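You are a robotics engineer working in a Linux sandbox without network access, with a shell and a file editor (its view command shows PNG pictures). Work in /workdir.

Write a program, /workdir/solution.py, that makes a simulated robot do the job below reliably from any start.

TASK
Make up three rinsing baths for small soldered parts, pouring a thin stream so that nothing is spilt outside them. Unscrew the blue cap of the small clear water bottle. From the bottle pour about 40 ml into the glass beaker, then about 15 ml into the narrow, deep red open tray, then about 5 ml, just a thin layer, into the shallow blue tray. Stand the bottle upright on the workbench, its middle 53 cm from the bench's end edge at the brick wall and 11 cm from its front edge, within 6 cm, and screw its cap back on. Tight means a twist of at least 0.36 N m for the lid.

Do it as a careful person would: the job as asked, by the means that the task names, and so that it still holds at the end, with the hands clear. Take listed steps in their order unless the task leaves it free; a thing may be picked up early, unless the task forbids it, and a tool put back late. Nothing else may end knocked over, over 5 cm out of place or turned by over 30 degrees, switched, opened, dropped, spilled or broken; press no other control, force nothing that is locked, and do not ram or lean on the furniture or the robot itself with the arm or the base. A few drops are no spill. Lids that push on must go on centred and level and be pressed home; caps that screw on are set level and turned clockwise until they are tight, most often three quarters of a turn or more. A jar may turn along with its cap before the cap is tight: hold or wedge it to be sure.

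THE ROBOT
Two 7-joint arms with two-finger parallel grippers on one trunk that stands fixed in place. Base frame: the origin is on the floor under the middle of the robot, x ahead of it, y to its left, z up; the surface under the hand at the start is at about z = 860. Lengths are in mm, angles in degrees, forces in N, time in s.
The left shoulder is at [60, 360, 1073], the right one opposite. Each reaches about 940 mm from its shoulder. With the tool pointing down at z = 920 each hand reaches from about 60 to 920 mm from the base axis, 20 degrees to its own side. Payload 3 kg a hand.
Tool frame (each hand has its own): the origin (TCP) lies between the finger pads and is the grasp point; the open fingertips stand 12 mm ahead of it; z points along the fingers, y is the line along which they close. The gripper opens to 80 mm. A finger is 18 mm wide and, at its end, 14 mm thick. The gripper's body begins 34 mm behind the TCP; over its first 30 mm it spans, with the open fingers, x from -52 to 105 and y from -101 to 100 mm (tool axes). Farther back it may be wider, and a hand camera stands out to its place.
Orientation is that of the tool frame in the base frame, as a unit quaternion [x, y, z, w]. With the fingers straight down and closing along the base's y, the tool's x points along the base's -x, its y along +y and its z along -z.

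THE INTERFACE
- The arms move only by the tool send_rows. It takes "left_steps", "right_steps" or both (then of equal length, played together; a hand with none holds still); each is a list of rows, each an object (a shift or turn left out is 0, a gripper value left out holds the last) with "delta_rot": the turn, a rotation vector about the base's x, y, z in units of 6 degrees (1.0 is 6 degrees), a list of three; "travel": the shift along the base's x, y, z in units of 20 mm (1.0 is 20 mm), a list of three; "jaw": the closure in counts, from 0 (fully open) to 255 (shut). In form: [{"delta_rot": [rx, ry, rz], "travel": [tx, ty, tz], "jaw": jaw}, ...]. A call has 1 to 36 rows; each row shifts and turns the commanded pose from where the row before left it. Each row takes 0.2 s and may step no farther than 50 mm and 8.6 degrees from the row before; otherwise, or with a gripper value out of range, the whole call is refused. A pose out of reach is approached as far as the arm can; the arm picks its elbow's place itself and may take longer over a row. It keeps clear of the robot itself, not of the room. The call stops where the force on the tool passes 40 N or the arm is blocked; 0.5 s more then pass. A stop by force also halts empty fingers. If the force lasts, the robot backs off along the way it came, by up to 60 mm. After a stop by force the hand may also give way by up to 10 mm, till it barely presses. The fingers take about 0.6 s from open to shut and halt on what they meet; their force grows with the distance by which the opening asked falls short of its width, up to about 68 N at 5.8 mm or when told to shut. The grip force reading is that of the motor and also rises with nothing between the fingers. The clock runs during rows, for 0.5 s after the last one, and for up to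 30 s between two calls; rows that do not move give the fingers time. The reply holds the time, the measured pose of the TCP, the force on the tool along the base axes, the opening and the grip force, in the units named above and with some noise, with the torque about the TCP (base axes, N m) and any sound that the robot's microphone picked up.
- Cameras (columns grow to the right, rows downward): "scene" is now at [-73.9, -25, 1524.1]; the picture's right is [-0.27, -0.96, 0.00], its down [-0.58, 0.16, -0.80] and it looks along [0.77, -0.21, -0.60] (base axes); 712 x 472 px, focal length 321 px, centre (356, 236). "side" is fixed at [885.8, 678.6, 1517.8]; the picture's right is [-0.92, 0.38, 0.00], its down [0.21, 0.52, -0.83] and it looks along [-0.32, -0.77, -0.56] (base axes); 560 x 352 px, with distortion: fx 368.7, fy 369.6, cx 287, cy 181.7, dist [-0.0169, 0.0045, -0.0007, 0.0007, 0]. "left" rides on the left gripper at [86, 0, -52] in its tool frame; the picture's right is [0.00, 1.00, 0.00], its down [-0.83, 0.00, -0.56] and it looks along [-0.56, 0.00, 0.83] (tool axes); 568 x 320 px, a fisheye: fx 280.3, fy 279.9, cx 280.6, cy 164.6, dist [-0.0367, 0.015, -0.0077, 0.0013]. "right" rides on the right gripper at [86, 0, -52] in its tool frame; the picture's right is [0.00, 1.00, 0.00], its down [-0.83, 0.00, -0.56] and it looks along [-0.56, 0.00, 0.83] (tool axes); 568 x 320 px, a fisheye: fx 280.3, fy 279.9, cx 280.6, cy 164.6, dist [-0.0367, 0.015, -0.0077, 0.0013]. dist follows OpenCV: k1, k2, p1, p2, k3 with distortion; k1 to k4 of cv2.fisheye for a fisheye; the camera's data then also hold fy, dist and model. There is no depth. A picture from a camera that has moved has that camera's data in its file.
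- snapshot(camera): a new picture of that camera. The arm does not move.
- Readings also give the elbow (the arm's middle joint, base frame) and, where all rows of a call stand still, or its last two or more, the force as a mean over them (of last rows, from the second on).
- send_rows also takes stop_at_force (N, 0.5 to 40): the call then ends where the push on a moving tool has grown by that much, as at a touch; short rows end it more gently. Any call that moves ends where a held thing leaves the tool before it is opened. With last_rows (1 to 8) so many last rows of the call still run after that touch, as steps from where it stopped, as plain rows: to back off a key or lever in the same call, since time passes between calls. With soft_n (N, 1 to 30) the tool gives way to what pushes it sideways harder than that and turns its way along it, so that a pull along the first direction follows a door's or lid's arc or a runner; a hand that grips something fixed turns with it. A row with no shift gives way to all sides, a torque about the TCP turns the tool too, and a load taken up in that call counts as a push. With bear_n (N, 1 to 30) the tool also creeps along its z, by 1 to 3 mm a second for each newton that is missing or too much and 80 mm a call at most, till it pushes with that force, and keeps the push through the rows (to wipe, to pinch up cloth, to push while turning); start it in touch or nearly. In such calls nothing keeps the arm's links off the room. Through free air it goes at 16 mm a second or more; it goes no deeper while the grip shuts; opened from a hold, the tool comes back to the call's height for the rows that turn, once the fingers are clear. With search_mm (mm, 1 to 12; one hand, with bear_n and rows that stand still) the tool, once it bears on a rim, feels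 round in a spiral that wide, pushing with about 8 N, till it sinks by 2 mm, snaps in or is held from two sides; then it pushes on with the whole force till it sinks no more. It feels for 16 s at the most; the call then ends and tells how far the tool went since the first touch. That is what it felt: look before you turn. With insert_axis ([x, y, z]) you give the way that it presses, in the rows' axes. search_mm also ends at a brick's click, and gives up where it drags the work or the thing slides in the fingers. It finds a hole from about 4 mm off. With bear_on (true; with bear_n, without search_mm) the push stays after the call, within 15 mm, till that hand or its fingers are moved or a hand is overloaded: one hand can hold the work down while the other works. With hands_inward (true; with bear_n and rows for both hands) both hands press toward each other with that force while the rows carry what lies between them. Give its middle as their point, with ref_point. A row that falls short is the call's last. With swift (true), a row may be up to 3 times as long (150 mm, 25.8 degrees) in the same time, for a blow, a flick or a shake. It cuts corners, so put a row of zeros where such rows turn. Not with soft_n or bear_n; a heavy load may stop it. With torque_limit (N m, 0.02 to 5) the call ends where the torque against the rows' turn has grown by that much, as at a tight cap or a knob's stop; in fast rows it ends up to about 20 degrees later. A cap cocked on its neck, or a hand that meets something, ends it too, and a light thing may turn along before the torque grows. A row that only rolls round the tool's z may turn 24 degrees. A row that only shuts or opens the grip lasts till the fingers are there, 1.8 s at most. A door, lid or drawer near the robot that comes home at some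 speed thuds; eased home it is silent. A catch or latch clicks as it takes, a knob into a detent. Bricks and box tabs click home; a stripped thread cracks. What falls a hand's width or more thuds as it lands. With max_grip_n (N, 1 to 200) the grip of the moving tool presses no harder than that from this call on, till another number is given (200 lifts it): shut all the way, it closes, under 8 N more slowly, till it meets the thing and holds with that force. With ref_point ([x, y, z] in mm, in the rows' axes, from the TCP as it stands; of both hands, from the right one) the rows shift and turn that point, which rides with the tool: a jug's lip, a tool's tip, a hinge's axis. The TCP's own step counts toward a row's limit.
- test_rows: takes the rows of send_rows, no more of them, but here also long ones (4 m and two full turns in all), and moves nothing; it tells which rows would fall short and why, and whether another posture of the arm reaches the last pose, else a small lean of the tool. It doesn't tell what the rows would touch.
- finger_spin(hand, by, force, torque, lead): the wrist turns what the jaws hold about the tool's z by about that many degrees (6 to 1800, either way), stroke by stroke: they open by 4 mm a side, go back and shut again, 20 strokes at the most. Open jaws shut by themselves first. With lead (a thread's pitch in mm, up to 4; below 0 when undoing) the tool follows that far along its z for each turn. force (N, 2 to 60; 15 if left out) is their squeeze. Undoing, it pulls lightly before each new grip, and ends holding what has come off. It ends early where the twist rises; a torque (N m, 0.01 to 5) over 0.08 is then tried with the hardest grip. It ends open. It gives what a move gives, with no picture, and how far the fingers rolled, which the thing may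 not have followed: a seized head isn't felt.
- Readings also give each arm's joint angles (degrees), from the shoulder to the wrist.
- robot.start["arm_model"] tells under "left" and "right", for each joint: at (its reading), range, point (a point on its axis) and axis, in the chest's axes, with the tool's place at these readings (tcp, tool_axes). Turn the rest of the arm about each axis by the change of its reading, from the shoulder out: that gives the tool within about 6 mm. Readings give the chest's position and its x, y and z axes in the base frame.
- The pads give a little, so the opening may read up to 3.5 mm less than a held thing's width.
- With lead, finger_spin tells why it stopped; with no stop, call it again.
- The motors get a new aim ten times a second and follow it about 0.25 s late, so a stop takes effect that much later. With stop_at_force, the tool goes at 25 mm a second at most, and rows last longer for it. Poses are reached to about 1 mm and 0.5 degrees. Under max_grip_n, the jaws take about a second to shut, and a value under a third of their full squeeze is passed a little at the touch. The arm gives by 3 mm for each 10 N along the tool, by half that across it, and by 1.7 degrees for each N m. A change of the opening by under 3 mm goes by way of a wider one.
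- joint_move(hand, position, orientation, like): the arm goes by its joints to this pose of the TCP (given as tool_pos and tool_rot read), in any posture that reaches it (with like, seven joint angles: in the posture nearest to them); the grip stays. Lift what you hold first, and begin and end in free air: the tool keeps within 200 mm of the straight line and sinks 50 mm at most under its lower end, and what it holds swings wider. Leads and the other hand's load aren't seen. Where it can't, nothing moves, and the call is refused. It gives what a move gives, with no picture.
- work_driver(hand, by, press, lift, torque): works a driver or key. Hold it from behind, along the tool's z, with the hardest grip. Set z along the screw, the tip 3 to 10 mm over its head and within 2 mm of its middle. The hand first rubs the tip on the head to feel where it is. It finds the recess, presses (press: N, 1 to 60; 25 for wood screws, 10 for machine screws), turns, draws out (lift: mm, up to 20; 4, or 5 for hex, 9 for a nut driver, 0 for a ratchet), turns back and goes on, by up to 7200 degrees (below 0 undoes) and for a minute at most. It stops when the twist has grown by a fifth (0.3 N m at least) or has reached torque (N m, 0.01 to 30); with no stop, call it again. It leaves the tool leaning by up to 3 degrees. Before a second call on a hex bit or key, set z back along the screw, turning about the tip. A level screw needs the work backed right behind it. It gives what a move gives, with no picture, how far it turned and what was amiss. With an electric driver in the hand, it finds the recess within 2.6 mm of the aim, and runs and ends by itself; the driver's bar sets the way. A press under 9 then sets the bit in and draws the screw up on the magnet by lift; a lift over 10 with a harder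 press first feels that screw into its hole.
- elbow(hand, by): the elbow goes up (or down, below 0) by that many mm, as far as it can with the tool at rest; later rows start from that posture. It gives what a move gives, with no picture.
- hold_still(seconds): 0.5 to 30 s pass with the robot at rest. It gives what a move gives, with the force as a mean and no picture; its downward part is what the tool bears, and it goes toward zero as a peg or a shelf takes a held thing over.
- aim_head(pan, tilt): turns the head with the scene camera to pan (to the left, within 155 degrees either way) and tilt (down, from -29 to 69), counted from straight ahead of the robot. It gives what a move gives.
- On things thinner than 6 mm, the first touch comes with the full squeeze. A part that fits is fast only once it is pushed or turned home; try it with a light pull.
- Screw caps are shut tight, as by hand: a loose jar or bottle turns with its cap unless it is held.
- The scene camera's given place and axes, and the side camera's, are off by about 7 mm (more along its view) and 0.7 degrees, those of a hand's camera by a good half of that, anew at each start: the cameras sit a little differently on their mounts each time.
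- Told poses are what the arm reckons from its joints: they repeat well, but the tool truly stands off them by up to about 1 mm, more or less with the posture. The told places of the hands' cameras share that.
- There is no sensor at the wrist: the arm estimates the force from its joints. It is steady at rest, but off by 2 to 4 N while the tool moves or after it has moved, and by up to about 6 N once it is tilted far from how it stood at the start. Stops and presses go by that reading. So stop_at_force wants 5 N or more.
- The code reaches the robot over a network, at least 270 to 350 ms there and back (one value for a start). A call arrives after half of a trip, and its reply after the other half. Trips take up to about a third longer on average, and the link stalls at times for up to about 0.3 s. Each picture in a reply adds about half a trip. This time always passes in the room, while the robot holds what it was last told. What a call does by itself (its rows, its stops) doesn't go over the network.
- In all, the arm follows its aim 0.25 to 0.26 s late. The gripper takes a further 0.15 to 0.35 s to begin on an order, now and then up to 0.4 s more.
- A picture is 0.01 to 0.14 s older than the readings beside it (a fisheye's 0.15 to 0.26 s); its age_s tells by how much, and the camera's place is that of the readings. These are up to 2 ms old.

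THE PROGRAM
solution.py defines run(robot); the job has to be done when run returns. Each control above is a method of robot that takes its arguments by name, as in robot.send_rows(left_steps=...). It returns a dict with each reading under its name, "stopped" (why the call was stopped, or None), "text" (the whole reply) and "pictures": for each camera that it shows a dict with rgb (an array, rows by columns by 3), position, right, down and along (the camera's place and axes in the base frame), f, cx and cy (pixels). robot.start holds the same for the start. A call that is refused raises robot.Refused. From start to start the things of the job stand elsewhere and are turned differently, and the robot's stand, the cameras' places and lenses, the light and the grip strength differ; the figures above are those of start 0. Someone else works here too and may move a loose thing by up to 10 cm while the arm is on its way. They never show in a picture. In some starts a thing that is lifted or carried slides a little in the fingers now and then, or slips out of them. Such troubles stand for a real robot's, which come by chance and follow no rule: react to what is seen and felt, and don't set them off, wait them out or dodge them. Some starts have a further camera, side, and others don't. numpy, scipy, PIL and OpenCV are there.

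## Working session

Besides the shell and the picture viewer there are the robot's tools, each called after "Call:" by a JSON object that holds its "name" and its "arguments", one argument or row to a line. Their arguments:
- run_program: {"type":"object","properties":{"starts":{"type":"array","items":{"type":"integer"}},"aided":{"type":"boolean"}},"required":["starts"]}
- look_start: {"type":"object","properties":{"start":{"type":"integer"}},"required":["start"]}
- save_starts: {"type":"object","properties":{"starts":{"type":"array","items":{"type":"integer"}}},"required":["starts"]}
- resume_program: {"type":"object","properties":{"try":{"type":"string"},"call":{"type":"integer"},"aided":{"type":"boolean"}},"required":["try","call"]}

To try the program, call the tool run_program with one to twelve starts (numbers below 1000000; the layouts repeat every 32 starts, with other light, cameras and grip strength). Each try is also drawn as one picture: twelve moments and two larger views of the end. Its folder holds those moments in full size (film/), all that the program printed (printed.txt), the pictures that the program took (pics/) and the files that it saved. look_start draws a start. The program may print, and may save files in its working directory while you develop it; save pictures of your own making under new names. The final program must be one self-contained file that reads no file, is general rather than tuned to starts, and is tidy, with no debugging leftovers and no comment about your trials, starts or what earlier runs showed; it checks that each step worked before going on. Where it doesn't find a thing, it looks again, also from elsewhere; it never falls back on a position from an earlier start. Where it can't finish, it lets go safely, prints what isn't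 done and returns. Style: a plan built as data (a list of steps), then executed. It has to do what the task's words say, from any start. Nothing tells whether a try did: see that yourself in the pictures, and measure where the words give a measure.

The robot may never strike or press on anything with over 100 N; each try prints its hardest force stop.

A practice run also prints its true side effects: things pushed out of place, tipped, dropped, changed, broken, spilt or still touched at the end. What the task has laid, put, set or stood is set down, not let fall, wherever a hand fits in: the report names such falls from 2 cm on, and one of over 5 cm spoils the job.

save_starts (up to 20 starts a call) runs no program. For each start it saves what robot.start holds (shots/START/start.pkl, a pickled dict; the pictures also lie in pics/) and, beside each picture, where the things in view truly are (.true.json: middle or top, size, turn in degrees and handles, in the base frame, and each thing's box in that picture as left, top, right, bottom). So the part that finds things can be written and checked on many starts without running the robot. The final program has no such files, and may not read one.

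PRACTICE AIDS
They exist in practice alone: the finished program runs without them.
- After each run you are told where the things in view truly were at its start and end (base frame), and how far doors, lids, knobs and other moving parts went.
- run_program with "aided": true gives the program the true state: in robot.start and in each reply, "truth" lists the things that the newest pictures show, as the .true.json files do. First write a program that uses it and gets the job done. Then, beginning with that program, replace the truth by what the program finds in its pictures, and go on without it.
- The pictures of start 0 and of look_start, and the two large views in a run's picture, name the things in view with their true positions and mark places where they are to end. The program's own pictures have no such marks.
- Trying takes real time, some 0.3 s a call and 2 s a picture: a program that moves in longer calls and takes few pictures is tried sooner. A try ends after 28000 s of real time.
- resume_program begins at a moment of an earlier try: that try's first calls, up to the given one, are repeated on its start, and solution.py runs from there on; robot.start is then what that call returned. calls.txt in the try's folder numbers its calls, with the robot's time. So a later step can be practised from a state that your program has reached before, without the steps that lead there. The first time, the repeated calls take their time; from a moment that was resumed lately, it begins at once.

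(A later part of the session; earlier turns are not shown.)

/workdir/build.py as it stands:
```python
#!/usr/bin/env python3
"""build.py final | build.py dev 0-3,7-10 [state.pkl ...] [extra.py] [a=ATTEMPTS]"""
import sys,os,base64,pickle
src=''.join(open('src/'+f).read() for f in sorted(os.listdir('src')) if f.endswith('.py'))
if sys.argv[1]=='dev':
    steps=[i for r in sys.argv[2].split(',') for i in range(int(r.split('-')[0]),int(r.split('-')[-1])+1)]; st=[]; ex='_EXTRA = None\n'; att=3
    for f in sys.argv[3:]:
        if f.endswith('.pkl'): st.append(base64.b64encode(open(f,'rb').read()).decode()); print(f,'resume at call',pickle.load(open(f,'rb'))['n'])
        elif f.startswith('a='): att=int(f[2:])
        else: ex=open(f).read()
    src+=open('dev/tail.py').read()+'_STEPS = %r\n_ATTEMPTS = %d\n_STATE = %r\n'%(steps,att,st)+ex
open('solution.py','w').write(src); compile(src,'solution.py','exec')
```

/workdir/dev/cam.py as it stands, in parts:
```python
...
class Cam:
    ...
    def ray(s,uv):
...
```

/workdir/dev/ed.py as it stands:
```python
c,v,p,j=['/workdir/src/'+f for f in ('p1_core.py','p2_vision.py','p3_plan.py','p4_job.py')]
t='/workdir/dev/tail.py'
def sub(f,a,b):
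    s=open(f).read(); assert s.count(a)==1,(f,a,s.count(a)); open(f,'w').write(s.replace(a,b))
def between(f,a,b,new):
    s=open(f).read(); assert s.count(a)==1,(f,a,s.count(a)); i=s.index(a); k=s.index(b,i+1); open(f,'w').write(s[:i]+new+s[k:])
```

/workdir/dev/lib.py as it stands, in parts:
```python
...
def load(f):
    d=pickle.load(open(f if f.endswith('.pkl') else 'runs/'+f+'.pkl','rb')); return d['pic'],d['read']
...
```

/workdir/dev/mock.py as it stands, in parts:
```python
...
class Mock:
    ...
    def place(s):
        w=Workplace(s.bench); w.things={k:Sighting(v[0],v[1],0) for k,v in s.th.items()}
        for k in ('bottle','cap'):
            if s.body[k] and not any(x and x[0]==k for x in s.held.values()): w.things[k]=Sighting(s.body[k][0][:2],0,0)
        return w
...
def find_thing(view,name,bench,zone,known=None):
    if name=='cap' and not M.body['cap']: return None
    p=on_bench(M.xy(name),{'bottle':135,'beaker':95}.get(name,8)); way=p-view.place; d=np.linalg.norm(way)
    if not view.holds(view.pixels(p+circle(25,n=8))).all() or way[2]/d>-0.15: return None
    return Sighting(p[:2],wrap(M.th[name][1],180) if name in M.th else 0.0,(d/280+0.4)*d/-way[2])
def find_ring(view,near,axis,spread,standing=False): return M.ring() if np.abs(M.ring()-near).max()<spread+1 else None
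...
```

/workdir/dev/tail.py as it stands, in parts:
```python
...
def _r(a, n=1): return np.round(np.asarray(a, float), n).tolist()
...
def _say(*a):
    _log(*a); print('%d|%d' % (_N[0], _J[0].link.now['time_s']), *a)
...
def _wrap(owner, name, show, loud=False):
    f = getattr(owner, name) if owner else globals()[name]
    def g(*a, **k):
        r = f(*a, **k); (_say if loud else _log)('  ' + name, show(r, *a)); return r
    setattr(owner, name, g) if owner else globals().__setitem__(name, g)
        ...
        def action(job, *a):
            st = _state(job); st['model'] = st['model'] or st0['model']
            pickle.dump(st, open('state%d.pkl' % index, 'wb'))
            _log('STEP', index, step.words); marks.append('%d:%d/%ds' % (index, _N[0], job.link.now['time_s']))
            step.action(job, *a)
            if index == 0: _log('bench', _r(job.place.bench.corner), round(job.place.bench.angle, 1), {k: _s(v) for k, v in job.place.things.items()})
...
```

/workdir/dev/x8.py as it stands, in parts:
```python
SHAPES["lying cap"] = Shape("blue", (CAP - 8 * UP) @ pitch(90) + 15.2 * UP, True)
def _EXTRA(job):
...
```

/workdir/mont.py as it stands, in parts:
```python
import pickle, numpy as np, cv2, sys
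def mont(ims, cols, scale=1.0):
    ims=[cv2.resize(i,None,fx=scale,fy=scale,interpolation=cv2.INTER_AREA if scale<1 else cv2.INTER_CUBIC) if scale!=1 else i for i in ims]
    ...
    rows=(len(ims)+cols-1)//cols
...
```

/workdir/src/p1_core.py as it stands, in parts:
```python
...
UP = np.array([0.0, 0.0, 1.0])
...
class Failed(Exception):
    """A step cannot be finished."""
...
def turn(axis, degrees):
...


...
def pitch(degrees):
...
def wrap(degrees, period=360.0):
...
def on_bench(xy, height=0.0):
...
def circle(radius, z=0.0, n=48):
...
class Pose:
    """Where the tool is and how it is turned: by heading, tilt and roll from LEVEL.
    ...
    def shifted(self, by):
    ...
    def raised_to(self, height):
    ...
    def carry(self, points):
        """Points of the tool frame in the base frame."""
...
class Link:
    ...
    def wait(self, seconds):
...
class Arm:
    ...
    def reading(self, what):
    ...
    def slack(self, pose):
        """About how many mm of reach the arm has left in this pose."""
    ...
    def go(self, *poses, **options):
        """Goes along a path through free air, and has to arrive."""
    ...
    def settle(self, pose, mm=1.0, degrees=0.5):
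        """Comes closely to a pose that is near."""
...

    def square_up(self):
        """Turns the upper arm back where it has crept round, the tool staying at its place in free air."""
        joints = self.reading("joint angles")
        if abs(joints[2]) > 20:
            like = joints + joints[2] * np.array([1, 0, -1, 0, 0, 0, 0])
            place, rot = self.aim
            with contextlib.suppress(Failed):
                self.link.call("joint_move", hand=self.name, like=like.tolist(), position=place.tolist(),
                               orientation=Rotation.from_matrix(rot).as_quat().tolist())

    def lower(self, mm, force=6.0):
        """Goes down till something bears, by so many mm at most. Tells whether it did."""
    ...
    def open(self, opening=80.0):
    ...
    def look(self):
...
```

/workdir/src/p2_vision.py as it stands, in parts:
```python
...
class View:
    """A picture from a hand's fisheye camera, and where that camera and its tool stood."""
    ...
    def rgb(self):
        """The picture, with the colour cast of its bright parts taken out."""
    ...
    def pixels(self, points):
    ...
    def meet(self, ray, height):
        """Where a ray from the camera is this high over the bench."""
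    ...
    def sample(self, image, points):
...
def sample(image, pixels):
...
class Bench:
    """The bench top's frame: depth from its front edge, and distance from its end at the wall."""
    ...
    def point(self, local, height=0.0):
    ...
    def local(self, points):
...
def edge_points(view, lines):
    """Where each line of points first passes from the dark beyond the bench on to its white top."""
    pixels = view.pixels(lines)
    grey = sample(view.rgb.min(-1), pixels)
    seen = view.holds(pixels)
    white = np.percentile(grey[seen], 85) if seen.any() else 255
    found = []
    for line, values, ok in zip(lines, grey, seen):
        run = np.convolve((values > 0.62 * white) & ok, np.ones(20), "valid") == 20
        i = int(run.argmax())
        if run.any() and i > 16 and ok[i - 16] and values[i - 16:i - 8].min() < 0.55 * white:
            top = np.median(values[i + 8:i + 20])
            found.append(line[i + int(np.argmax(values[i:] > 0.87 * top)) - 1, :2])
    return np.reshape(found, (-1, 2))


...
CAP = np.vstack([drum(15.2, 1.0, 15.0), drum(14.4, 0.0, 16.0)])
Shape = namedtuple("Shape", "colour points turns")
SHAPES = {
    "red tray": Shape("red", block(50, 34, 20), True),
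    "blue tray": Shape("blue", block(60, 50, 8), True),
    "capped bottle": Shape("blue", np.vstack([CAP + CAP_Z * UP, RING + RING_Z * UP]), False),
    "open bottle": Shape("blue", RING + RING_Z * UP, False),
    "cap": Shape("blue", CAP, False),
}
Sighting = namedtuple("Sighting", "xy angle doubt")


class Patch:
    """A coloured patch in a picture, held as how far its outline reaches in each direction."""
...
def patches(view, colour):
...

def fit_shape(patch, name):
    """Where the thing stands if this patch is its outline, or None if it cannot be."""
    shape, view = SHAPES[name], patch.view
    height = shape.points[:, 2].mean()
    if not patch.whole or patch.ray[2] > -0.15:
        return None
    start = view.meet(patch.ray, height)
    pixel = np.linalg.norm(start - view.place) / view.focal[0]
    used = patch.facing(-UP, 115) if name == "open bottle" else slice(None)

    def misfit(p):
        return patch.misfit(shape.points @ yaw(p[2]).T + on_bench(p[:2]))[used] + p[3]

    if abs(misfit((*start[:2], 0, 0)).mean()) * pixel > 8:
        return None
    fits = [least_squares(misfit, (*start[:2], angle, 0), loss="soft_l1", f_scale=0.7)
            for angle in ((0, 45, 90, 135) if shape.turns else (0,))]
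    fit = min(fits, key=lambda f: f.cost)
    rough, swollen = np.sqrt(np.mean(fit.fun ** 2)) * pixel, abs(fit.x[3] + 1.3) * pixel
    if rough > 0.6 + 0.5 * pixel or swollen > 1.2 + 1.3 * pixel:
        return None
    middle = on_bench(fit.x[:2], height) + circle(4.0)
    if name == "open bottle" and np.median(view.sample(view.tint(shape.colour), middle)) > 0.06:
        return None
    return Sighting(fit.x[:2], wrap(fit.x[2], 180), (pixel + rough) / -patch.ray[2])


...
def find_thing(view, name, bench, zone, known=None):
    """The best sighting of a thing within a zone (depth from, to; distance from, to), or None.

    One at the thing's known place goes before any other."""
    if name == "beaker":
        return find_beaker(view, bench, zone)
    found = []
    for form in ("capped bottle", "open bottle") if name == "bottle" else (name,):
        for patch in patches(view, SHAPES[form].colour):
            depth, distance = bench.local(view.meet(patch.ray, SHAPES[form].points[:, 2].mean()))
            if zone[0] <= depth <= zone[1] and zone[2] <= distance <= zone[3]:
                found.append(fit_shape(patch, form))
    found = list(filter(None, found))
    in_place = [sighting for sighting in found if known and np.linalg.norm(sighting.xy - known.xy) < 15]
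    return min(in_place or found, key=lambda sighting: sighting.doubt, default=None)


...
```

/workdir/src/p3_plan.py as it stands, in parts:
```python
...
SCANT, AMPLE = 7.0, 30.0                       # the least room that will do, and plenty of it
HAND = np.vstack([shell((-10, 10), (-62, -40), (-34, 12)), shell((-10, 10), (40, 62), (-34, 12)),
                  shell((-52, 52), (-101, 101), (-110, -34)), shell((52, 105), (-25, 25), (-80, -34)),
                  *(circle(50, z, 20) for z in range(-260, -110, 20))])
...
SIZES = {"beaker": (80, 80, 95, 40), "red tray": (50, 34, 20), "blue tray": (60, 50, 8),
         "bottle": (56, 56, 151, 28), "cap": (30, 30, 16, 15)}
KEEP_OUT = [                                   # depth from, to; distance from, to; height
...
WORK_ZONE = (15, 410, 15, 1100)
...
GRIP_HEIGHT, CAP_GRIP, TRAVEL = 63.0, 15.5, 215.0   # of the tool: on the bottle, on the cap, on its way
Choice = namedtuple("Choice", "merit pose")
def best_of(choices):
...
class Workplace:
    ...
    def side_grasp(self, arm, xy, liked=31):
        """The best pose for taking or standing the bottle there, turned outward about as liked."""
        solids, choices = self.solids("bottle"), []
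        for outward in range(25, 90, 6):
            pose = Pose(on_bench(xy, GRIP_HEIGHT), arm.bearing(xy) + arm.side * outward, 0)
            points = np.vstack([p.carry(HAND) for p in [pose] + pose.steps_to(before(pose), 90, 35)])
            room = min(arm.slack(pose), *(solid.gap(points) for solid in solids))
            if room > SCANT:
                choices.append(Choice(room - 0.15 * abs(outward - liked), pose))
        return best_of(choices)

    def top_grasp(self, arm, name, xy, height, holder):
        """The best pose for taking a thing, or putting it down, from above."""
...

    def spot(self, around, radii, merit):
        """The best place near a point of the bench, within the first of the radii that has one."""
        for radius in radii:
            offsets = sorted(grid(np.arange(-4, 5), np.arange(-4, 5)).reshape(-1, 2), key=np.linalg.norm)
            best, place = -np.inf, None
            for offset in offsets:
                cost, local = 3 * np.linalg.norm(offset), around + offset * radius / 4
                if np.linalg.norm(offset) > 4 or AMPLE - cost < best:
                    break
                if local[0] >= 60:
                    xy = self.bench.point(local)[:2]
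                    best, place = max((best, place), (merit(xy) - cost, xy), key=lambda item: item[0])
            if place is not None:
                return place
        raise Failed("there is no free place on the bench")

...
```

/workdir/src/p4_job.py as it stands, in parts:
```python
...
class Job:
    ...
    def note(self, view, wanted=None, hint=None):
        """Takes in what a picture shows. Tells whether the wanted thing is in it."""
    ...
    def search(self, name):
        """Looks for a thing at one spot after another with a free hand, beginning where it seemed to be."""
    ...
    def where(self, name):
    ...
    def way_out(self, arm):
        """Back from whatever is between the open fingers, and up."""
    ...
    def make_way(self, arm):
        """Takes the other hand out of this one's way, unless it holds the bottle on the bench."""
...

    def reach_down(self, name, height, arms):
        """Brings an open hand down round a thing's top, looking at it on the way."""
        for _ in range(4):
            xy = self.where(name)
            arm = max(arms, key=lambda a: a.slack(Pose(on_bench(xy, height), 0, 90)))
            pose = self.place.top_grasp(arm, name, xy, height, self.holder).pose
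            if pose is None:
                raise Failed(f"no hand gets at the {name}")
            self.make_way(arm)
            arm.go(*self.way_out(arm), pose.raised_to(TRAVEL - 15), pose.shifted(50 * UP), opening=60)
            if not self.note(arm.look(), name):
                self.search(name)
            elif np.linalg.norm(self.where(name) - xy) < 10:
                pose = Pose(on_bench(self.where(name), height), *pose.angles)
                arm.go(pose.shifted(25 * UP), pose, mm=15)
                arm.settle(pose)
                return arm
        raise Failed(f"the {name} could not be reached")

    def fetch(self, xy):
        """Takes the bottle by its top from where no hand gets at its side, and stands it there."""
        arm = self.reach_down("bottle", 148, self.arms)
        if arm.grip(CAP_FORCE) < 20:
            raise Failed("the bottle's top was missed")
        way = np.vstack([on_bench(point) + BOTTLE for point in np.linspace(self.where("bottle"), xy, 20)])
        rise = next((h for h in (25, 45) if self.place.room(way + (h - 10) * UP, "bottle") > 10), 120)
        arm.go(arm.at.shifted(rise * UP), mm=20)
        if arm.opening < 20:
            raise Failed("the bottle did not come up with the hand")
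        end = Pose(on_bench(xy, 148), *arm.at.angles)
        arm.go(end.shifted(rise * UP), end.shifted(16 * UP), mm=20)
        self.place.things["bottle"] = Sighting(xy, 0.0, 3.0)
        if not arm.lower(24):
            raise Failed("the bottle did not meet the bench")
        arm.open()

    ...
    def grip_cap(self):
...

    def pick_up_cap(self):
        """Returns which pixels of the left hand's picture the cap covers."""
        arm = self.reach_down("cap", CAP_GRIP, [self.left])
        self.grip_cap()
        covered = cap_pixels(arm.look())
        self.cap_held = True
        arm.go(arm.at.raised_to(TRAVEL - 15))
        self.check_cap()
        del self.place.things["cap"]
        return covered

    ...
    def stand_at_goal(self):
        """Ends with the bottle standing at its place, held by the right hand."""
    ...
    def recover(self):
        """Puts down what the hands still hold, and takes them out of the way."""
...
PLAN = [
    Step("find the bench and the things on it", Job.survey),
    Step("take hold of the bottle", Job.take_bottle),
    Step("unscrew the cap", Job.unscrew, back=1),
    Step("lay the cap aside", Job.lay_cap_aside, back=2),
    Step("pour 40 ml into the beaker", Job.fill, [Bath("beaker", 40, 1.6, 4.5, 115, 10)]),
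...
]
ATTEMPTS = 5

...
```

```bash
cd /workdir && cat > dev/t21.py <<'EOF'
exec(open('/workdir/dev/lib.py').read())
D=pickle.load(open('dev/caplooks.pkl','rb'))
rows=[]
for run,n,p,mount,c,a,s in D:
    if s is None: continue
    v=View(p,mount); xy=s[0]
    if s[2]>1.3: continue
    disc=on_bench(xy,16)+np.vstack([circle(r,n=24) for r in (2,4,6,8,10,11.5)])
    blue=cv2.GaussianBlur(v.rgb[...,2],(0,0),1.0)
    L=np.log(v.sample(blue,disc)+5)
    rim=np.log(v.sample(blue,on_bench(xy,16)+circle(14,n=24))+5)
    up=(run=='037_start83' and n>=276) or (run=='040_start78' and 131<=n<=140) or (run=='040_start79' and 138<=n<=146)
    px=v.pixels(on_bench(xy,8)).astype(int)
    crop=np.pad(p['rgb'],((50,50),(50,50),(0,0)))[px[1]+5:px[1]+95,px[0]+5:px[0]+95]
    rows.append((np.percentile(L,90)-np.percentile(L,10),np.median(rim)-np.percentile(L,20),up,run,n,round(s[2],2),crop))
rows.sort(key=lambda r:-r[0])
for r in rows[:32]: print('%.3f %.3f'%r[:2],*r[2:6])
print(len(rows),'median',np.median([r[0] for r in rows]))
sel=rows[:32]
im=np.vstack([np.hstack([r[6] for r in sel[i:i+8]]) for i in range(0,32,8)])
cv2.imwrite('tmp_caps.png',cv2.resize(im[...,::-1],None,fx=1.5,fy=1.5,interpolation=cv2.INTER_CUBIC))
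EOF
python3 dev/t21.py
```

```text
0.958 1.355 True 040_start78 135 0.84
0.890 1.624 True 037_start83 276 1.01
0.852 1.399 True 040_start78 137 0.79
0.848 1.357 True 040_start79 144 0.82
0.808 1.429 True 037_start83 355 0.82
0.806 1.473 True 037_start83 319 0.81
0.781 1.287 True 037_start83 372 0.83
0.750 1.356 True 037_start83 278 0.82
0.748 1.267 True 037_start83 297 0.83
0.737 1.339 True 040_start79 146 0.84
0.685 1.318 True 040_start78 133 0.85
0.655 1.279 True 040_start78 131 0.81
0.646 1.141 True 040_start79 140 0.82
0.603 1.311 True 040_start78 140 0.79
0.585 1.302 True 040_start79 142 0.79
0.416 1.042 True 040_start79 138 0.83
0.291 -0.014 False 034_start45 206 0.8
0.284 0.089 False 036_start69 301 0.97
0.272 0.047 False 034_start41 212 0.81
0.268 0.113 False 036_start69 335 0.91
0.259 0.054 False 037_start84 269 0.83
0.258 0.037 False 036_start71 246 0.83
0.258 0.040 False 035_start58 183 0.82
0.253 -0.010 False 035_start52 275 0.83
0.253 0.199 False 040_start79 100 0.86
0.252 0.052 False 024_start82 211 0.83
0.241 0.254 False 040_start78 94 0.82
0.236 -0.000 False 035_start52 241 0.83
0.225 0.006 False 036_start73 222 0.8
0.223 0.040 False 037_start77 190 0.88
0.220 -0.008 False 034_start40 138 0.8
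0.218 0.020 False 035_start61 193 0.82
166 median 0.10975814
```

View /workdir/tmp_caps.png

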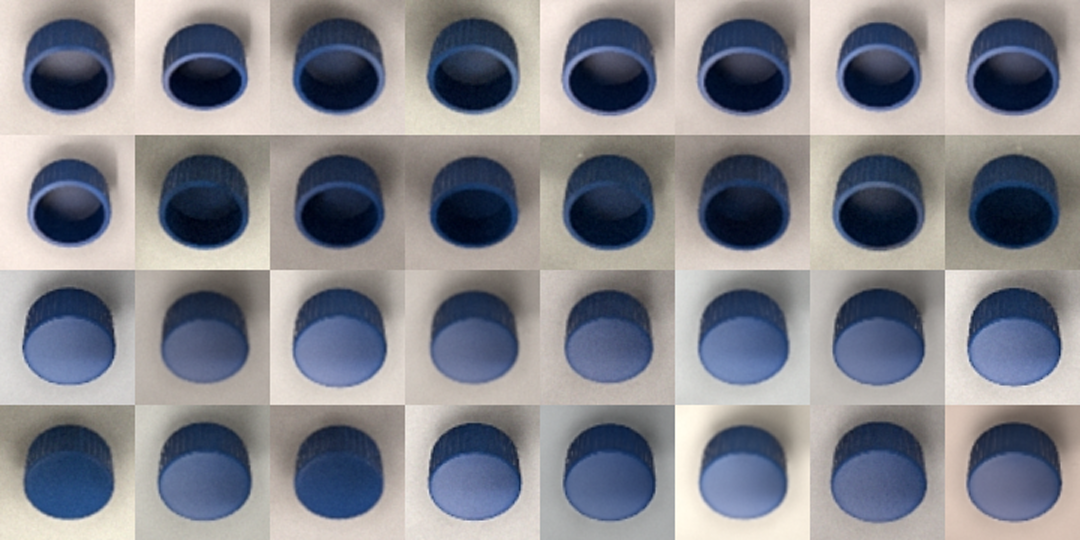

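```bash
cd /workdir && cat > dev/e41.py <<'EOF'
exec(open('/workdir/dev/ed.py').read())
sub(v,'''    "cap": Shape("blue", CAP, False),
}
Sighting = namedtuple("Sighting", "xy angle doubt")
''','''    "cap": Shape("blue", CAP, False),
    "lying cap": Shape("blue", (CAP - 8 * UP) @ pitch(90) + 15.2 * UP, True),
}
FORMS = {"bottle": ("capped bottle", "open bottle"), "cap": ("cap", "lying cap")}
Sighting = namedtuple("Sighting", "xy angle doubt form", defaults=[None])
''')
sub(v,'''def fit_shape(patch, name):
''','''def shows_hollow(view, xy):
    """Whether the cap there is much darker inside than on its rim, as it is with its mouth up."""
    top = on_bench(xy, CAP[:, 2].max())
    blue = np.log(cv2.GaussianBlur(view.rgb[..., 2], (0, 0), 1.0) + 5)
    inside = view.sample(blue, top + np.vstack([circle(radius) for radius in range(2, 13, 2)]))
    return np.median(view.sample(blue, top + circle(14))) - np.percentile(inside, 20) > 0.65


def fit_shape(patch, name):
''')
sub(v,'''    return Sighting(fit.x[:2], wrap(fit.x[2], 180), (pixel + rough) / -patch.ray[2])
''','''    form = "upturned cap" if name == "cap" and shows_hollow(view, fit.x[:2]) else name
    return Sighting(fit.x[:2], wrap(fit.x[2], 180), (pixel + rough) / -patch.ray[2], form)
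''')
sub(v,'''    for form in ("capped bottle", "open bottle") if name == "bottle" else (name,):
''','''    for form in FORMS.get(name, [name]):
''')
sub(p,'''    def spot(self, around, radii, merit):
''','''    def tipping_swing(self, arm, holder):
        """From which pose to which the hand best swings the fallen cap, to tip it by a quarter turn.

        The headings span half a turn only, so that one swing after another tips it the same way."""
        cap, swings = self.things["cap"], []
        headings, first_tilt = range(80, 221, 20), 44
        if cap.form == "lying cap":
            headings, first_tilt = [150 + wrap(cap.angle - 150, 180)], 66
        for turned in headings:
            swing = [Pose(on_bench(cap.xy, 19), turned, tilt) for tilt in (first_tilt, 116)]
            room = min(min(arm.slack(pose), self.room(pose.carry(HAND), "cap", holder)) for pose in swing)
            if room > 0:
                swings.append(Choice(room - 0.1 * turned, swing))
        return best_of(swings).pose

    def spot(self, around, radii, merit):
''')
between(j,'''    def reach_down(self, name, height, arms):''','''    def fetch(self, xy):''','''    def hover(self, name, height, arms):
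        """Brings an open hand over a thing, and looks at it. Returns the arm and its pose for the grasp."""
        for _ in range(4):
            xy = self.where(name)
            arm = max(arms, key=lambda a: a.slack(Pose(on_bench(xy, height), 0, 90)))
            pose = self.place.top_grasp(arm, name, xy, height, self.holder).pose
            if pose is None:
                raise Failed(f"no hand gets at the {name}")
            self.make_way(arm)
            arm.go(*self.way_out(arm), pose.raised_to(TRAVEL - 15), pose.shifted(50 * UP), opening=60)
            if not self.note(arm.look(), name):
                self.search(name)
            elif np.linalg.norm(self.where(name) - xy) < 10:
                return arm, Pose(on_bench(self.where(name), height), *pose.angles)
        raise Failed(f"the {name} could not be reached")

''')
sub(j,'''        arm = self.reach_down("bottle", 148, self.arms)
''','''        arm, grasp = self.hover("bottle", 148, self.arms)
        arm.descend(grasp)
''')
sub(c,'''    def square_up(self):
''','''    def descend(self, pose):
        """Comes straight down to a pose for a grasp."""
        self.go(pose.raised_to(self.at.height), pose, mm=15)
        self.settle(pose)

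    def square_up(self):
''')
between(j,'''    def pick_up_cap(self):''','''        covered = cap_pixels''','''    def tip_cap(self):
        """Tips a cap that has fallen over on by a quarter turn."""
        arm, swing = self.left, self.place.tipping_swing(self.left, self.holder)
        if swing is None:
            raise Failed("there is no room to turn the fallen cap over")
        arm.descend(swing[0])
        self.grip_cap()
        arm.go(*(pose.shifted(10 * UP) for pose in swing), mm=8, degrees=6)
        arm.lower(10)
        arm.open(36)
        arm.go(arm.at.shifted(50 * UP), mm=15, opening=50)

    def pick_up_cap(self):
        """Takes the cap up, mouth down. Returns which pixels of the left hand's picture it covers."""
        for tips_left in range(6, -1, -1):
            arm, grasp = self.hover("cap", CAP_GRIP, [self.left])
            if self.place.things["cap"].form == "cap":
                break
            if not tips_left:
                raise Failed("the cap does not come to lie mouth down")
            self.tip_cap()
        arm.descend(grasp)
        self.grip_cap()
''')
sub(j,'ATTEMPTS = 5','ATTEMPTS = 8')
EOF
python3 dev/e41.py && awk 'length>110' src/*.py; cat > dev/t22.py <<'EOF'
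exec(open('/workdir/dev/lib.py').read())
D=pickle.load(open('dev/caplooks.pkl','rb'))
from collections import defaultdict
G=defaultdict(list); gaps=[]
for run,n,p,mount,c,a,s in D:
    v=View(p,mount); b=Bench(c,a); r=find_thing(v,'cap',b,WORK_ZONE)
    G[r and r.form].append((run[:3]+run[9:],n,r and round(float(r.doubt),2)))
    if r and r.form=='cap':
        l=[fit_shape(q,'lying cap') for q in patches(v,'blue')]; l=[x.doubt for x in l if x]
        if l: gaps.append((round(min(l)-r.doubt,2),run,n))
for k in G: print(k,len(G[k]),G[k] if k!='cap' else '')
print(sorted(gaps)[:6])
EOF
python3 dev/t22.py
```

```text
cap 150 
upturned cap 16 [('03783', 276, 1.01), ('03783', 278, 0.82), ('03783', 297, 0.83), ('03783', 319, 0.81), ('03783', 355, 0.82), ('03783', 372, 0.83), ('04078', 131, 0.81), ('04078', 133, 0.85), ('04078', 135, 0.84), ('04078', 137, 0.79), ('04078', 140, 0.79), ('04079', 138, 0.83), ('04079', 140, 0.82), ('04079', 142, 0.79), ('04079', 144, 0.82), ('04079', 146, 0.84)]
lying cap 20 [('04078', 108, 0.78), ('04078', 110, 0.82), ('04078', 112, 0.95), ('04078', 114, 0.86), ('04078', 117, 0.91), ('04078', 153, 0.77), ('04078', 156, 0.93), ('04078', 158, 0.86), ('04078', 160, 0.92), ('04078', 162, 0.9), ('04079', 114, 0.81), ('04079', 116, 0.86), ('04079', 118, 0.87), ('04079', 120, 0.8), ('04079', 123, 0.87), ('04079', 160, 0.8), ('04079', 163, 0.91), ('04079', 165, 0.92), ('04079', 167, 0.86), ('04079', 169, 0.88)]
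[(np.float64(0.62), '040_start79', 100), (np.float64(0.67), '033_start35', 207), (np.float64(0.68), '025_start115', 234), (np.float64(0.7), '037_start79', 195), (np.float64(0.7), '040_start79', 97), (np.float64(0.71), '028_start57', 289)]
```

```bash
cd /workdir && cat > dev/e42.py <<'EOF'
exec(open('/workdir/dev/ed.py').read())
between(v,'''    found = []
    for form in FORMS.get(name, [name]):''','''    in_place = [sighting''','''    forms, found = FORMS.get(name, [name]), []
    for patch in patches(view, SHAPES[forms[0]].colour):
        depth, distance = bench.local(view.meet(patch.ray, SHAPES[forms[0]].points[:, 2].mean()))
        if zone[0] <= depth <= zone[1] and zone[2] <= distance <= zone[3]:
            fits = filter(None, (fit_shape(patch, form) for form in forms))
            found += sorted(fits, key=lambda sighting: sighting.doubt)[:1]
''')
sub(p,"            if room > 0:\n","            if room > SCANT:\n")
sub(p,'"cap": (30, 30, 16, 15)','"cap": (30, 30, 30, 15)')
sub(j,'''        arm.descend(swing[0])
''','''        arm.go(arm.at.raised_to(TRAVEL - 15), swing[0].raised_to(TRAVEL - 15), swing[0].shifted(50 * UP))
        arm.descend(swing[0])
''')
m='/workdir/dev/mock.py'
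sub(m,"(d/280+0.4)*d/-way[2])","(d/280+0.4)*d/-way[2],name)")
EOF
python3 dev/e42.py && awk 'length>110' src/*.py; python3 dev/t22.py | cut -c1-80; python3 dev/mock.py 0-3; python3 dev/mock.py 4-9 1
cat > dev/x9.py <<'EOF'
def _EXTRA(job):
    for s in PLAN[:4] + PLAN[7:8]: s.action(job, *s.arguments)
    arm = job.left; rng = np.random.default_rng(int(abs(job.where('cap')[1]) * 100))
    _wrap(Job, 'tip_cap', lambda r, j: (j.place.things['cap'].form, _r(j.left.at.angles, 0), _r(j.left.reading('joint angles'), 0)), True)
    for k in range(4):
        try:
            job.pick_up_cap(); _say('picked', _r(arm.at.place))
            goal = job.place.things['bottle'].xy; home = job.place.bench.point((70, 850))[:2]
            xy = home + rng.uniform(0.0, 0.45) * (goal - home)
            arm.go(Pose(on_bench(xy, 200), rng.uniform(70, 200), 90))
            arm.go(Pose(on_bench(xy, rng.uniform(70, 190)), arm.at.angles[0], rng.uniform(50, 70)))
            arm.open(60); _say('dropped at', _r(arm.at.place), _r(arm.at.angles, 0))
            job.cap_held = False; job.place.things['cap'] = Sighting(home, 0.0, 3.0); job.link.wait(3)
        except Failed as f:
            _say('FAILED', f); job.recover(); job.stand_at_goal()
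    for s in PLAN[8:]: s.action(job, *s.arguments)
    _say('done')
EOF
python3 build.py dev 0-10 dev/x9.py
```

```text
cap 150 
upturned cap 16 [('03783', 276, 1.01), ('03783', 278, 0.82), ('03783', 297, 0.83
lying cap 20 [('04078', 108, 0.78), ('04078', 110, 0.82), ('04078', 112, 0.95), 
[(np.float64(0.62), '040_start79', 100), (np.float64(0.67), '033_start35', 207),
0 203 calls 464s cpu 5 {'beaker': 40.8, 'red tray': 15.7, 'blue tray': 5.5} goal 21 screw 300   ['Done.']
1 210 calls 466s cpu 4 {'beaker': 40.2, 'red tray': 15.0, 'blue tray': 5.3} goal 19 screw 300   ['Done.']
2 188 calls 417s cpu 4 {'beaker': 38.5, 'red tray': 14.9, 'blue tray': 5.4} goal 34 screw 300   ['Done.']
3 193 calls 432s cpu 3 {'beaker': 40.8, 'red tray': 14.5, 'blue tray': 5.5} goal 0 screw 300   ['Done.']
4 216 calls 455s cpu 4 {'beaker': 40.1, 'red tray': 14.8, 'blue tray': 5.4} goal 0 screw 300 ['96 moved red tray', '96 slid bottle', '110 moved bottle', '122 lost bottle'] {'left hits bottle': (0, 110)} ['Could not pour 15 ml into the red tray: the bottle is not between the fingers.', 'Done.']
5 221 calls 471s cpu 4 {'beaker': 38.8, 'red tray': 14.8, 'blue tray': 4.4} goal 0 screw 300 ['86 moved cap', '90 slid bottle', '134 slid bottle']  ['Done.']
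6 248 calls 534s cpu 5 {'beaker': 40.5, 'red tray': 13.9, 'blue tray': 4.6} goal 18 screw 300 ['19 lost bottle', '80 moved beaker', '127 moved blue tray', '138 lost bottle'] {'left hits bottle': (0, 138)} ['Could not take hold of the bottle: the bottle is not between the fingers.', 'Could not pour 15 ml into the red tray: the bottle is not between the fingers.', 'Done.']
7 195 calls 408s cpu 3 {'beaker': 41.1, 'red tray': 15.3, 'blue tray': 4.7} goal 0 screw 300 ['34 moved blue tray', '73 slid bottle', '87 moved bottle', '99 slid bottle']  ['Done.']
8 208 calls 438s cpu 3 {'beaker': 40.4, 'red tray': 15.8, 'blue tray': 4.1} goal 0 screw 300 ['11 moved bottle', '44 slid bottle', '115 moved cap', '132 slid bottle']  ['Done.']
9 221 calls 457s cpu 3 {'beaker': 40.6, 'red tray': 13.6, 'blue tray': 5.6} goal 0 screw 300 ['40 slid bottle', '62 slid bottle', '76 moved bottle', '78 moved bottle']  ['Done.']
```

Call:
{"name": "run_program", "arguments": {
  "starts": [78,83,70,57]
}}

```text
start 78: the program crashed; ended at 336 s after 166 calls; force stops 0; side effects: water bottle is still touched; picture: runs/041_start78/film.png
truly, at the start (base frame, mm): water bottle middle [666.0, -201.0, 934.0], turned 169.0 degrees; lab beaker middle [767.0, -130.0, 907.0], turned -122.0 degrees; small red tray middle [768.0, 254.0, 870.0], turned -14.0 degrees; blue load tray middle [777.0, 0.0, 864.0], turned -91.0 degrees; workbench right end top [780.0, -220.0, 860.0], turned -90.0 degrees; lid middle [666.0, -201.0, 1003.0], turned 169.0 degrees; vice jaw middle [545.0, -420.0, 930.0], slid to 0.0 (shut 0.0, open 80.0); vice screw bar middle [470.0, -420.0, 906.0], turned to 0.0 degrees (shut 0.0, open 200.0)
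truly, at the end (base frame, mm): water bottle middle [660.0, -12.0, 934.0], turned -175.0 degrees; lab beaker middle [767.0, -130.0, 907.0], turned -122.0 degrees; small red tray middle [768.0, 254.0, 870.0], turned -14.0 degrees; blue load tray middle [777.0, 0.0, 864.0], turned -91.0 degrees; workbench right end top [780.0, -220.0, 860.0], turned -90.0 degrees; brass wire coil middle [880.0, 44.0, 862.0], turned 130.0 degrees; copper wire coil middle [903.0, 82.0, 862.0], turned 90.0 degrees; hook down button middle [892.0, 520.0, 903.0], slid to -0.0 (shut 0.0, open 3.0); lid middle [602.0, 343.0, 868.0], turned 109.0 degrees; cell tester middle [915.0, -95.0, 871.0], turned -90.0 degrees; hook up button middle [892.0, 550.0, 903.0], slid to -0.0 (shut 0.0, open 3.0); speed dial middle [927.0, 525.0, 907.0], turned to -0.0 degrees (shut -60.0, open 60.0); test button middle [935.0, -122.0, 884.0], slid to -0.0 (shut 0.0, open 3.0); swing right button middle [892.0, 594.0, 903.0], slid to -0.0 (shut 0.0, open 3.0); control cable middle [917.0, 423.0, 863.0]; crane hook middle [973.0, 345.0, 937.0], turned to -0.0 degrees (shut -100.0, open 100.0)
truly, parts that move: vice jaw slides from 0 (shut) to 80 (open) mm: 0 at the start, 0 to 0 on the way, 0 at the end; vice screw bar turns from 0 (shut) to 200 (open) degrees: 0 at the start, 0 to 0 on the way, 0 at the end; crane boom turns from 0 (shut) to 360 (open) degrees: -0 at the start, -0 to -0 on the way, -0 at the end; parts scale tare button slides from 0 (shut) to 2 (open) mm: -0 at the start, -0 to -0 on the way, -0 at the end; test button slides from 0 (shut) to 3 (open) mm: -0 at the start, -0 to -0 on the way, -0 at the end; hook down button slides from 0 (shut) to 3 (open) mm: -0 at the start, -0 to -0 on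 the way, -0 at the end; hook up button slides from 0 (shut) to 3 (open) mm: -0 at the start, -0 to -0 on the way, -0 at the end; speed dial turns from -60 (shut) to 60 (open) degrees: -0 at the start, -0 to -0 on the way, -0 at the end
54|114 picked [656.8, 405.6, 1060.0]
57|120 dropped at [659.8, 175.8, 963.4] [189.0, 61.0, 0.0]
67|142 picked [617.3, 171.0, 1060.0]
70|148 dropped at [659.6, 221.2, 1005.7] [115.0, 56.0, 0.0]
83|181   tip_cap ('upturned cap', [80.0, 116.0, 0.0], [-19.0, 15.0, 16.0, 123.0, 27.0, 53.0, -122.0])
92|206   tip_cap ('lying cap', [85.0, 116.0, 0.0], [-48.0, 17.0, 45.0, 126.0, 18.0, 47.0, -112.0])
106|230 FAILED the cap was not found
136|282 FAILED the cap was not found
Traceback (most recent call last):
  File "solution.py", line 1819, in run
    if _EXTRA: return _EXTRA(job)
                      ~~~~~~^^^^^
  File "solution.py", line 1849, in _EXTRA
    for s in PLAN[8:]: s.action(job, *s.arguments)
                       ~~~~~~~~^^^^^^^^^^^^^^^^^^^
  File "solution.py", line 1470, in set_cap_on
    covered = self.pick_up_cap()
  File "solution.py", line 1451, in pick_up_cap
    arm, grasp = self.hover("cap", CAP_GRIP, [self.left])
                 ~~~~~~~~~~^^^^^^^^^^^^^^^^^^^^^^^^^^^^^^
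  File "solution.py", line 1328, in hover
    xy = self.where(name)
  File "solution.py", line 1142, in where
    self.search(name)
    ~~~~~~~~~~~^^^^^^
  File "solution.py", line 1769, in g
    r = f(*a, **k); (_say if loud else _log)('  ' + name, show(r, *a)); return r
  File "solution.py", line 1137, in search
    raise Failed(f"the {name} was not found")
<run_path>.Failed: the cap was not found

start 83: the program crashed; ended at 312 s after 162 calls; force stops 0; side effects: water bottle/cap on the floor; water bottle is still touched; water bottle/cap was dropped, not set down; picture: runs/041_start83/film.png
truly, at the start (base frame, mm): water bottle middle [679.0, -237.0, 934.0], turned 126.0 degrees; lab beaker middle [754.0, -397.0, 907.0], turned 150.0 degrees; small red tray middle [686.0, 194.0, 870.0], turned 65.0 degrees; blue load tray middle [678.0, -129.0, 864.0], turned 84.0 degrees; workbench right end top [780.0, -220.0, 860.0], turned -90.0 degrees; lid middle [679.0, -237.0, 1003.0], turned 126.0 degrees; vice jaw middle [545.0, -420.0, 930.0], slid to 0.0 (shut 0.0, open 80.0); vice screw bar middle [470.0, -420.0, 906.0], turned to 0.0 degrees (shut 0.0, open 200.0)
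truly, at the end (base frame, mm): water bottle middle [662.0, -11.0, 934.0], turned 128.0 degrees; lab beaker middle [754.0, -397.0, 907.0], turned 150.0 degrees; small red tray middle [686.0, 194.0, 870.0], turned 65.0 degrees; blue load tray middle [678.0, -129.0, 864.0], turned 84.0 degrees; workbench right end top [780.0, -220.0, 860.0], turned -90.0 degrees; brass wire coil middle [880.0, 44.0, 862.0], turned 130.0 degrees; copper wire coil middle [903.0, 82.0, 862.0], turned 90.0 degrees; cell tester middle [915.0, -95.0, 871.0], turned -90.0 degrees; hook down button middle [892.0, 520.0, 903.0], slid to -0.0 (shut 0.0, open 3.0); hook up button middle [892.0, 550.0, 903.0], slid to -0.0 (shut 0.0, open 3.0); test button middle [935.0, -122.0, 884.0], slid to -0.0 (shut 0.0, open 3.0); speed dial middle [927.0, 525.0, 907.0], turned to -0.0 degrees (shut -60.0, open 60.0); hoist line middle [973.0, 345.0, 963.0], slid to 0.0 (shut -44.0, open 69.0); swing right button middle [892.0, 594.0, 903.0], slid to -0.0 (shut 0.0, open 3.0); control cable middle [917.0, 423.0, 863.0]; crane hook middle [973.0, 345.0, 937.0], turned to -0.0 degrees (shut -100.0, open 100.0)
truly, parts that move: vice jaw slides from 0 (shut) to 80 (open) mm: 0 at the start, 0 to 0 on the way, 0 at the end; vice screw bar turns from 0 (shut) to 200 (open) degrees: 0 at the start, 0 to 0 on the way, 0 at the end; crane boom turns from 0 (shut) to 360 (open) degrees: -0 at the start, -0 to -0 on the way, -0 at the end; parts scale tare button slides from 0 (shut) to 2 (open) mm: -0 at the start, -0 to -0 on the way, -0 at the end; test button slides from 0 (shut) to 3 (open) mm: -0 at the start, -0 to -0 on the way, -0 at the end; hook down button slides from 0 (shut) to 3 (open) mm: -0 at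 the start, -0 to -0 on the way, -0 at the end; hook up button slides from 0 (shut) to 3 (open) mm: -0 at the start, -0 to -0 on the way, -0 at the end; speed dial turns from -60 (shut) to 60 (open) degrees: -0 at the start, -0 to -0 on the way, -0 at the end
18|39   fetch (array([657.78524314, -12.64979477]),)
59|126 picked [653.9, 419.1, 1060.0]
62|132 dropped at [656.8, 236.5, 1020.5] [132.0, 63.0, 0.0]
77|158 FAILED the cap was not found
106|210 FAILED the cap was not found
134|260 FAILED the cap was not found
Traceback (most recent call last):
  File "solution.py", line 1819, in run
    if _EXTRA: return _EXTRA(job)
                      ~~~~~~^^^^^
  File "solution.py", line 1849, in _EXTRA
    for s in PLAN[8:]: s.action(job, *s.arguments)
                       ~~~~~~~~^^^^^^^^^^^^^^^^^^^
  File "solution.py", line 1470, in set_cap_on
    covered = self.pick_up_cap()
  File "solution.py", line 1451, in pick_up_cap
    arm, grasp = self.hover("cap", CAP_GRIP, [self.left])
                 ~~~~~~~~~~^^^^^^^^^^^^^^^^^^^^^^^^^^^^^^
  File "solution.py", line 1328, in hover
    xy = self.where(name)
  File "solution.py", line 1142, in where
    self.search(name)
    ~~~~~~~~~~~^^^^^^
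  File "solution.py", line 1769, in g
    r = f(*a, **k); (_say if loud else _log)('  ' + name, show(r, *a)); return r
  File "solution.py", line 1137, in search
    raise Failed(f"the {name} was not found")
<run_path>.Failed: the cap was not found

start 70: the program crashed; ended at 316 s after 152 calls; force stops 0; side effects: water bottle is still touched; picture: runs/041_start70/film.png
truly, at the start (base frame, mm): water bottle middle [748.0, -1.0, 934.0], turned 144.0 degrees; lab beaker middle [777.0, -210.0, 907.0], turned 21.0 degrees; small red tray middle [764.0, 340.0, 870.0], turned -106.0 degrees; blue load tray middle [855.0, -8.0, 864.0], turned -58.0 degrees; workbench right end top [830.0, -170.0, 860.0], turned -90.0 degrees; vice jaw middle [594.0, -370.0, 930.0], slid to 0.0 (shut 0.0, open 80.0); vice screw bar middle [520.0, -370.0, 906.0], turned to 0.0 degrees (shut 0.0, open 200.0); lid middle [748.0, -1.0, 1003.0], turned 144.0 degrees
truly, at the end (base frame, mm): water bottle middle [712.0, 29.0, 934.0], turned 143.0 degrees; lab beaker middle [777.0, -210.0, 907.0], turned 21.0 degrees; small red tray middle [764.0, 340.0, 870.0], turned -106.0 degrees; blue load tray middle [855.0, -8.0, 864.0], turned -58.0 degrees; workbench right end top [830.0, -170.0, 860.0], turned -90.0 degrees; lid middle [675.0, 329.0, 868.0], turned 56.0 degrees; brass wire coil middle [930.0, 94.0, 862.0], turned 130.0 degrees; copper wire coil middle [953.0, 132.0, 862.0], turned 90.0 degrees; cell tester middle [965.0, -45.0, 871.0], turned -90.0 degrees; test button middle [985.0, -72.0, 884.0], slid to -0.0 (shut 0.0, open 3.0); control cable middle [967.0, 473.0, 863.0]; connector box middle [1002.0, 391.0, 880.0], turned -85.0 degrees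; AA cell middle [1046.0, -12.0, 867.0], turned -6.0 degrees; AA cell middle [1050.0, -38.0, 867.0], turned -1.0 degrees; AA cell middle [1046.0, -64.0, 867.0], turned 4.0 degrees; solder coil middle [1023.0, 395.0, 917.0], turned -118.0 degrees
truly, parts that move: vice jaw slides from 0 (shut) to 80 (open) mm: 0 at the start, 0 to 0 on the way, 0 at the end; vice screw bar turns from 0 (shut) to 200 (open) degrees: 0 at the start, 0 to 0 on the way, 0 at the end; crane boom turns from 0 (shut) to 360 (open) degrees: -0 at the start, -0 to -0 on the way, -0 at the end; parts scale tare button slides from 0 (shut) to 2 (open) mm: -0 at the start, -0 to -0 on the way, -0 at the end; test button slides from 0 (shut) to 3 (open) mm: -0 at the start, -0 to -0 on the way, -0 at the end; hook down button slides from 0 (shut) to 3 (open) mm: -0 at the start, -0 to -0 on the way, -0 at the end; hook up button slides from 0 (shut) to 3 (open) mm: -0 at the start, -0 to -0 on the way, -0 at the end; swing right button slides from 0 (shut) to 3 (open) mm: -0 at the start, -0 to -0 on the way, -0 at the end
71|137 picked [709.0, 500.5, 1060.0]
74|143 dropped at [709.3, 281.6, 940.4] [114.0, 62.0, 0.0]
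86|176   tip_cap ('upturned cap', [80.0, 116.0, 0.0], [-30.0, 27.0, 26.0, 107.0, 16.0, 57.0, -116.0])
90|185 FAILED there is no room to turn the fallen cap over
112|230 FAILED there is no room to turn the fallen cap over
132|272 FAILED there is no room to turn the fallen cap over
Traceback (most recent call last):
  File "solution.py", line 1819, in run
    if _EXTRA: return _EXTRA(job)
                      ~~~~~~^^^^^
  File "solution.py", line 1849, in _EXTRA
    for s in PLAN[8:]: s.action(job, *s.arguments)
                       ~~~~~~~~^^^^^^^^^^^^^^^^^^^
  File "solution.py", line 1470, in set_cap_on
    covered = self.pick_up_cap()
  File "solution.py", line 1456, in pick_up_cap
    self.tip_cap()
    ~~~~~~~~~~~~^^
  File "solution.py", line 1769, in g
    r = f(*a, **k); (_say if loud else _log)('  ' + name, show(r, *a)); return r
  File "solution.py", line 1439, in tip_cap
    raise Failed("there is no room to turn the fallen cap over")
<run_path>.Failed: there is no room to turn the fallen cap over

start 57: the program crashed; ended at 311 s after 161 calls; force stops 0; side effects: water bottle/cap on the floor; water bottle is still touched; picture: runs/041_start57/film.png
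truly, at the start (base frame, mm): water bottle middle [811.0, 1.0, 934.0], turned 101.0 degrees; lab beaker middle [748.0, -301.0, 907.0], turned -135.0 degrees; small red tray middle [791.0, 175.0, 870.0], turned 125.0 degrees; blue load tray middle [824.0, -90.0, 864.0], turned 68.0 degrees; workbench right end top [780.0, -220.0, 860.0], turned -90.0 degrees; vice jaw middle [544.0, -420.0, 930.0], slid to 0.0 (shut 0.0, open 80.0); vice screw bar middle [470.0, -420.0, 906.0], turned to 0.0 degrees (shut 0.0, open 200.0); lid middle [811.0, 1.0, 1003.0], turned 101.0 degrees
truly, at the end (base frame, mm): water bottle middle [699.0, -14.0, 934.0], turned 109.0 degrees; lab beaker middle [748.0, -301.0, 907.0], turned -135.0 degrees; small red tray middle [791.0, 175.0, 870.0], turned 125.0 degrees; blue load tray middle [824.0, -90.0, 864.0], turned 68.0 degrees; workbench right end top [780.0, -220.0, 860.0], turned -90.0 degrees; brass wire coil middle [880.0, 44.0, 862.0], turned 130.0 degrees; copper wire coil middle [903.0, 82.0, 862.0], turned 90.0 degrees; cell tester middle [915.0, -95.0, 871.0], turned -90.0 degrees; test button middle [935.0, -122.0, 884.0], slid to -0.0 (shut 0.0, open 3.0); AA cell middle [996.0, -62.0, 867.0], turned -6.0 degrees; AA cell middle [1000.0, -88.0, 867.0], turned -1.0 degrees; AA cell middle [996.0, -114.0, 867.0], turned 4.0 degrees; big flat screwdriver middle [1030.0, 102.0, 875.0], turned 63.0 degrees; AA cell middle [1000.0, -140.0, 867.0], turned 9.0 degrees; parts scale tare button middle [879.0, -315.0, 879.0], slid to -0.0 (shut 0.0, open 2.0); parts scale middle [965.0, -260.0, 869.0], turned -90.0 degrees
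truly, parts that move: vice jaw slides from 0 (shut) to 80 (open) mm: 0 at the start, 0 to 0 on the way, 0 at the end; vice screw bar turns from 0 (shut) to 200 (open) degrees: 0 at the start, 0 to 0 on the way, 0 at the end; crane boom turns from 0 (shut) to 360 (open) degrees: -0 at the start, -0 to -0 on the way, -0 at the end; parts scale tare button slides from 0 (shut) to 2 (open) mm: -0 at the start, -0 to -0 on the way, -0 at the end; test button slides from 0 (shut) to 3 (open) mm: -0 at the start, -0 to -0 on the way, -0 at the end; hook down button slides from 0 (shut) to 3 (open) mm: -0 at the start, -0 to -0 on the way, -0 at the end; crane hook turns from -100 (shut) to 100 (open) degrees: -0 at the start, -0 to -0 on the way, -0 at the end; hoist line slides from -44 (shut) to 69 (open) mm: 0 at the start, 0 to 0 on the way, 0 at the end
57|118 picked [655.2, 306.7, 1060.0]
60|123 dropped at [665.1, 248.1, 986.0] [161.0, 51.0, 0.0]
75|149 FAILED the cap was not found
104|202 FAILED the cap was not found
132|255 FAILED the cap was not found
Traceback (most recent call last):
  File "solution.py", line 1819, in run
    if _EXTRA: return _EXTRA(job)
                      ~~~~~~^^^^^
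  File "solution.py", line 1849, in _EXTRA
    for s in PLAN[8:]: s.action(job, *s.arguments)
                       ~~~~~~~~^^^^^^^^^^^^^^^^^^^
  File "solution.py", line 1470, in set_cap_on
    covered = self.pick_up_cap()
  File "solution.py", line 1451, in pick_up_cap
    arm, grasp = self.hover("cap", CAP_GRIP, [self.left])
                 ~~~~~~~~~~^^^^^^^^^^^^^^^^^^^^^^^^^^^^^^
  File "solution.py", line 1328, in hover
    xy = self.where(name)
  File "solution.py", line 1142, in where
    self.search(name)
    ~~~~~~~~~~~^^^^^^
  File "solution.py", line 1769, in g
    r = f(*a, **k); (_say if loud else _log)('  ' + name, show(r, *a)); return r
  File "solution.py", line 1137, in search
    raise Failed(f"the {name} was not found")
<run_path>.Failed: the cap was not found
```

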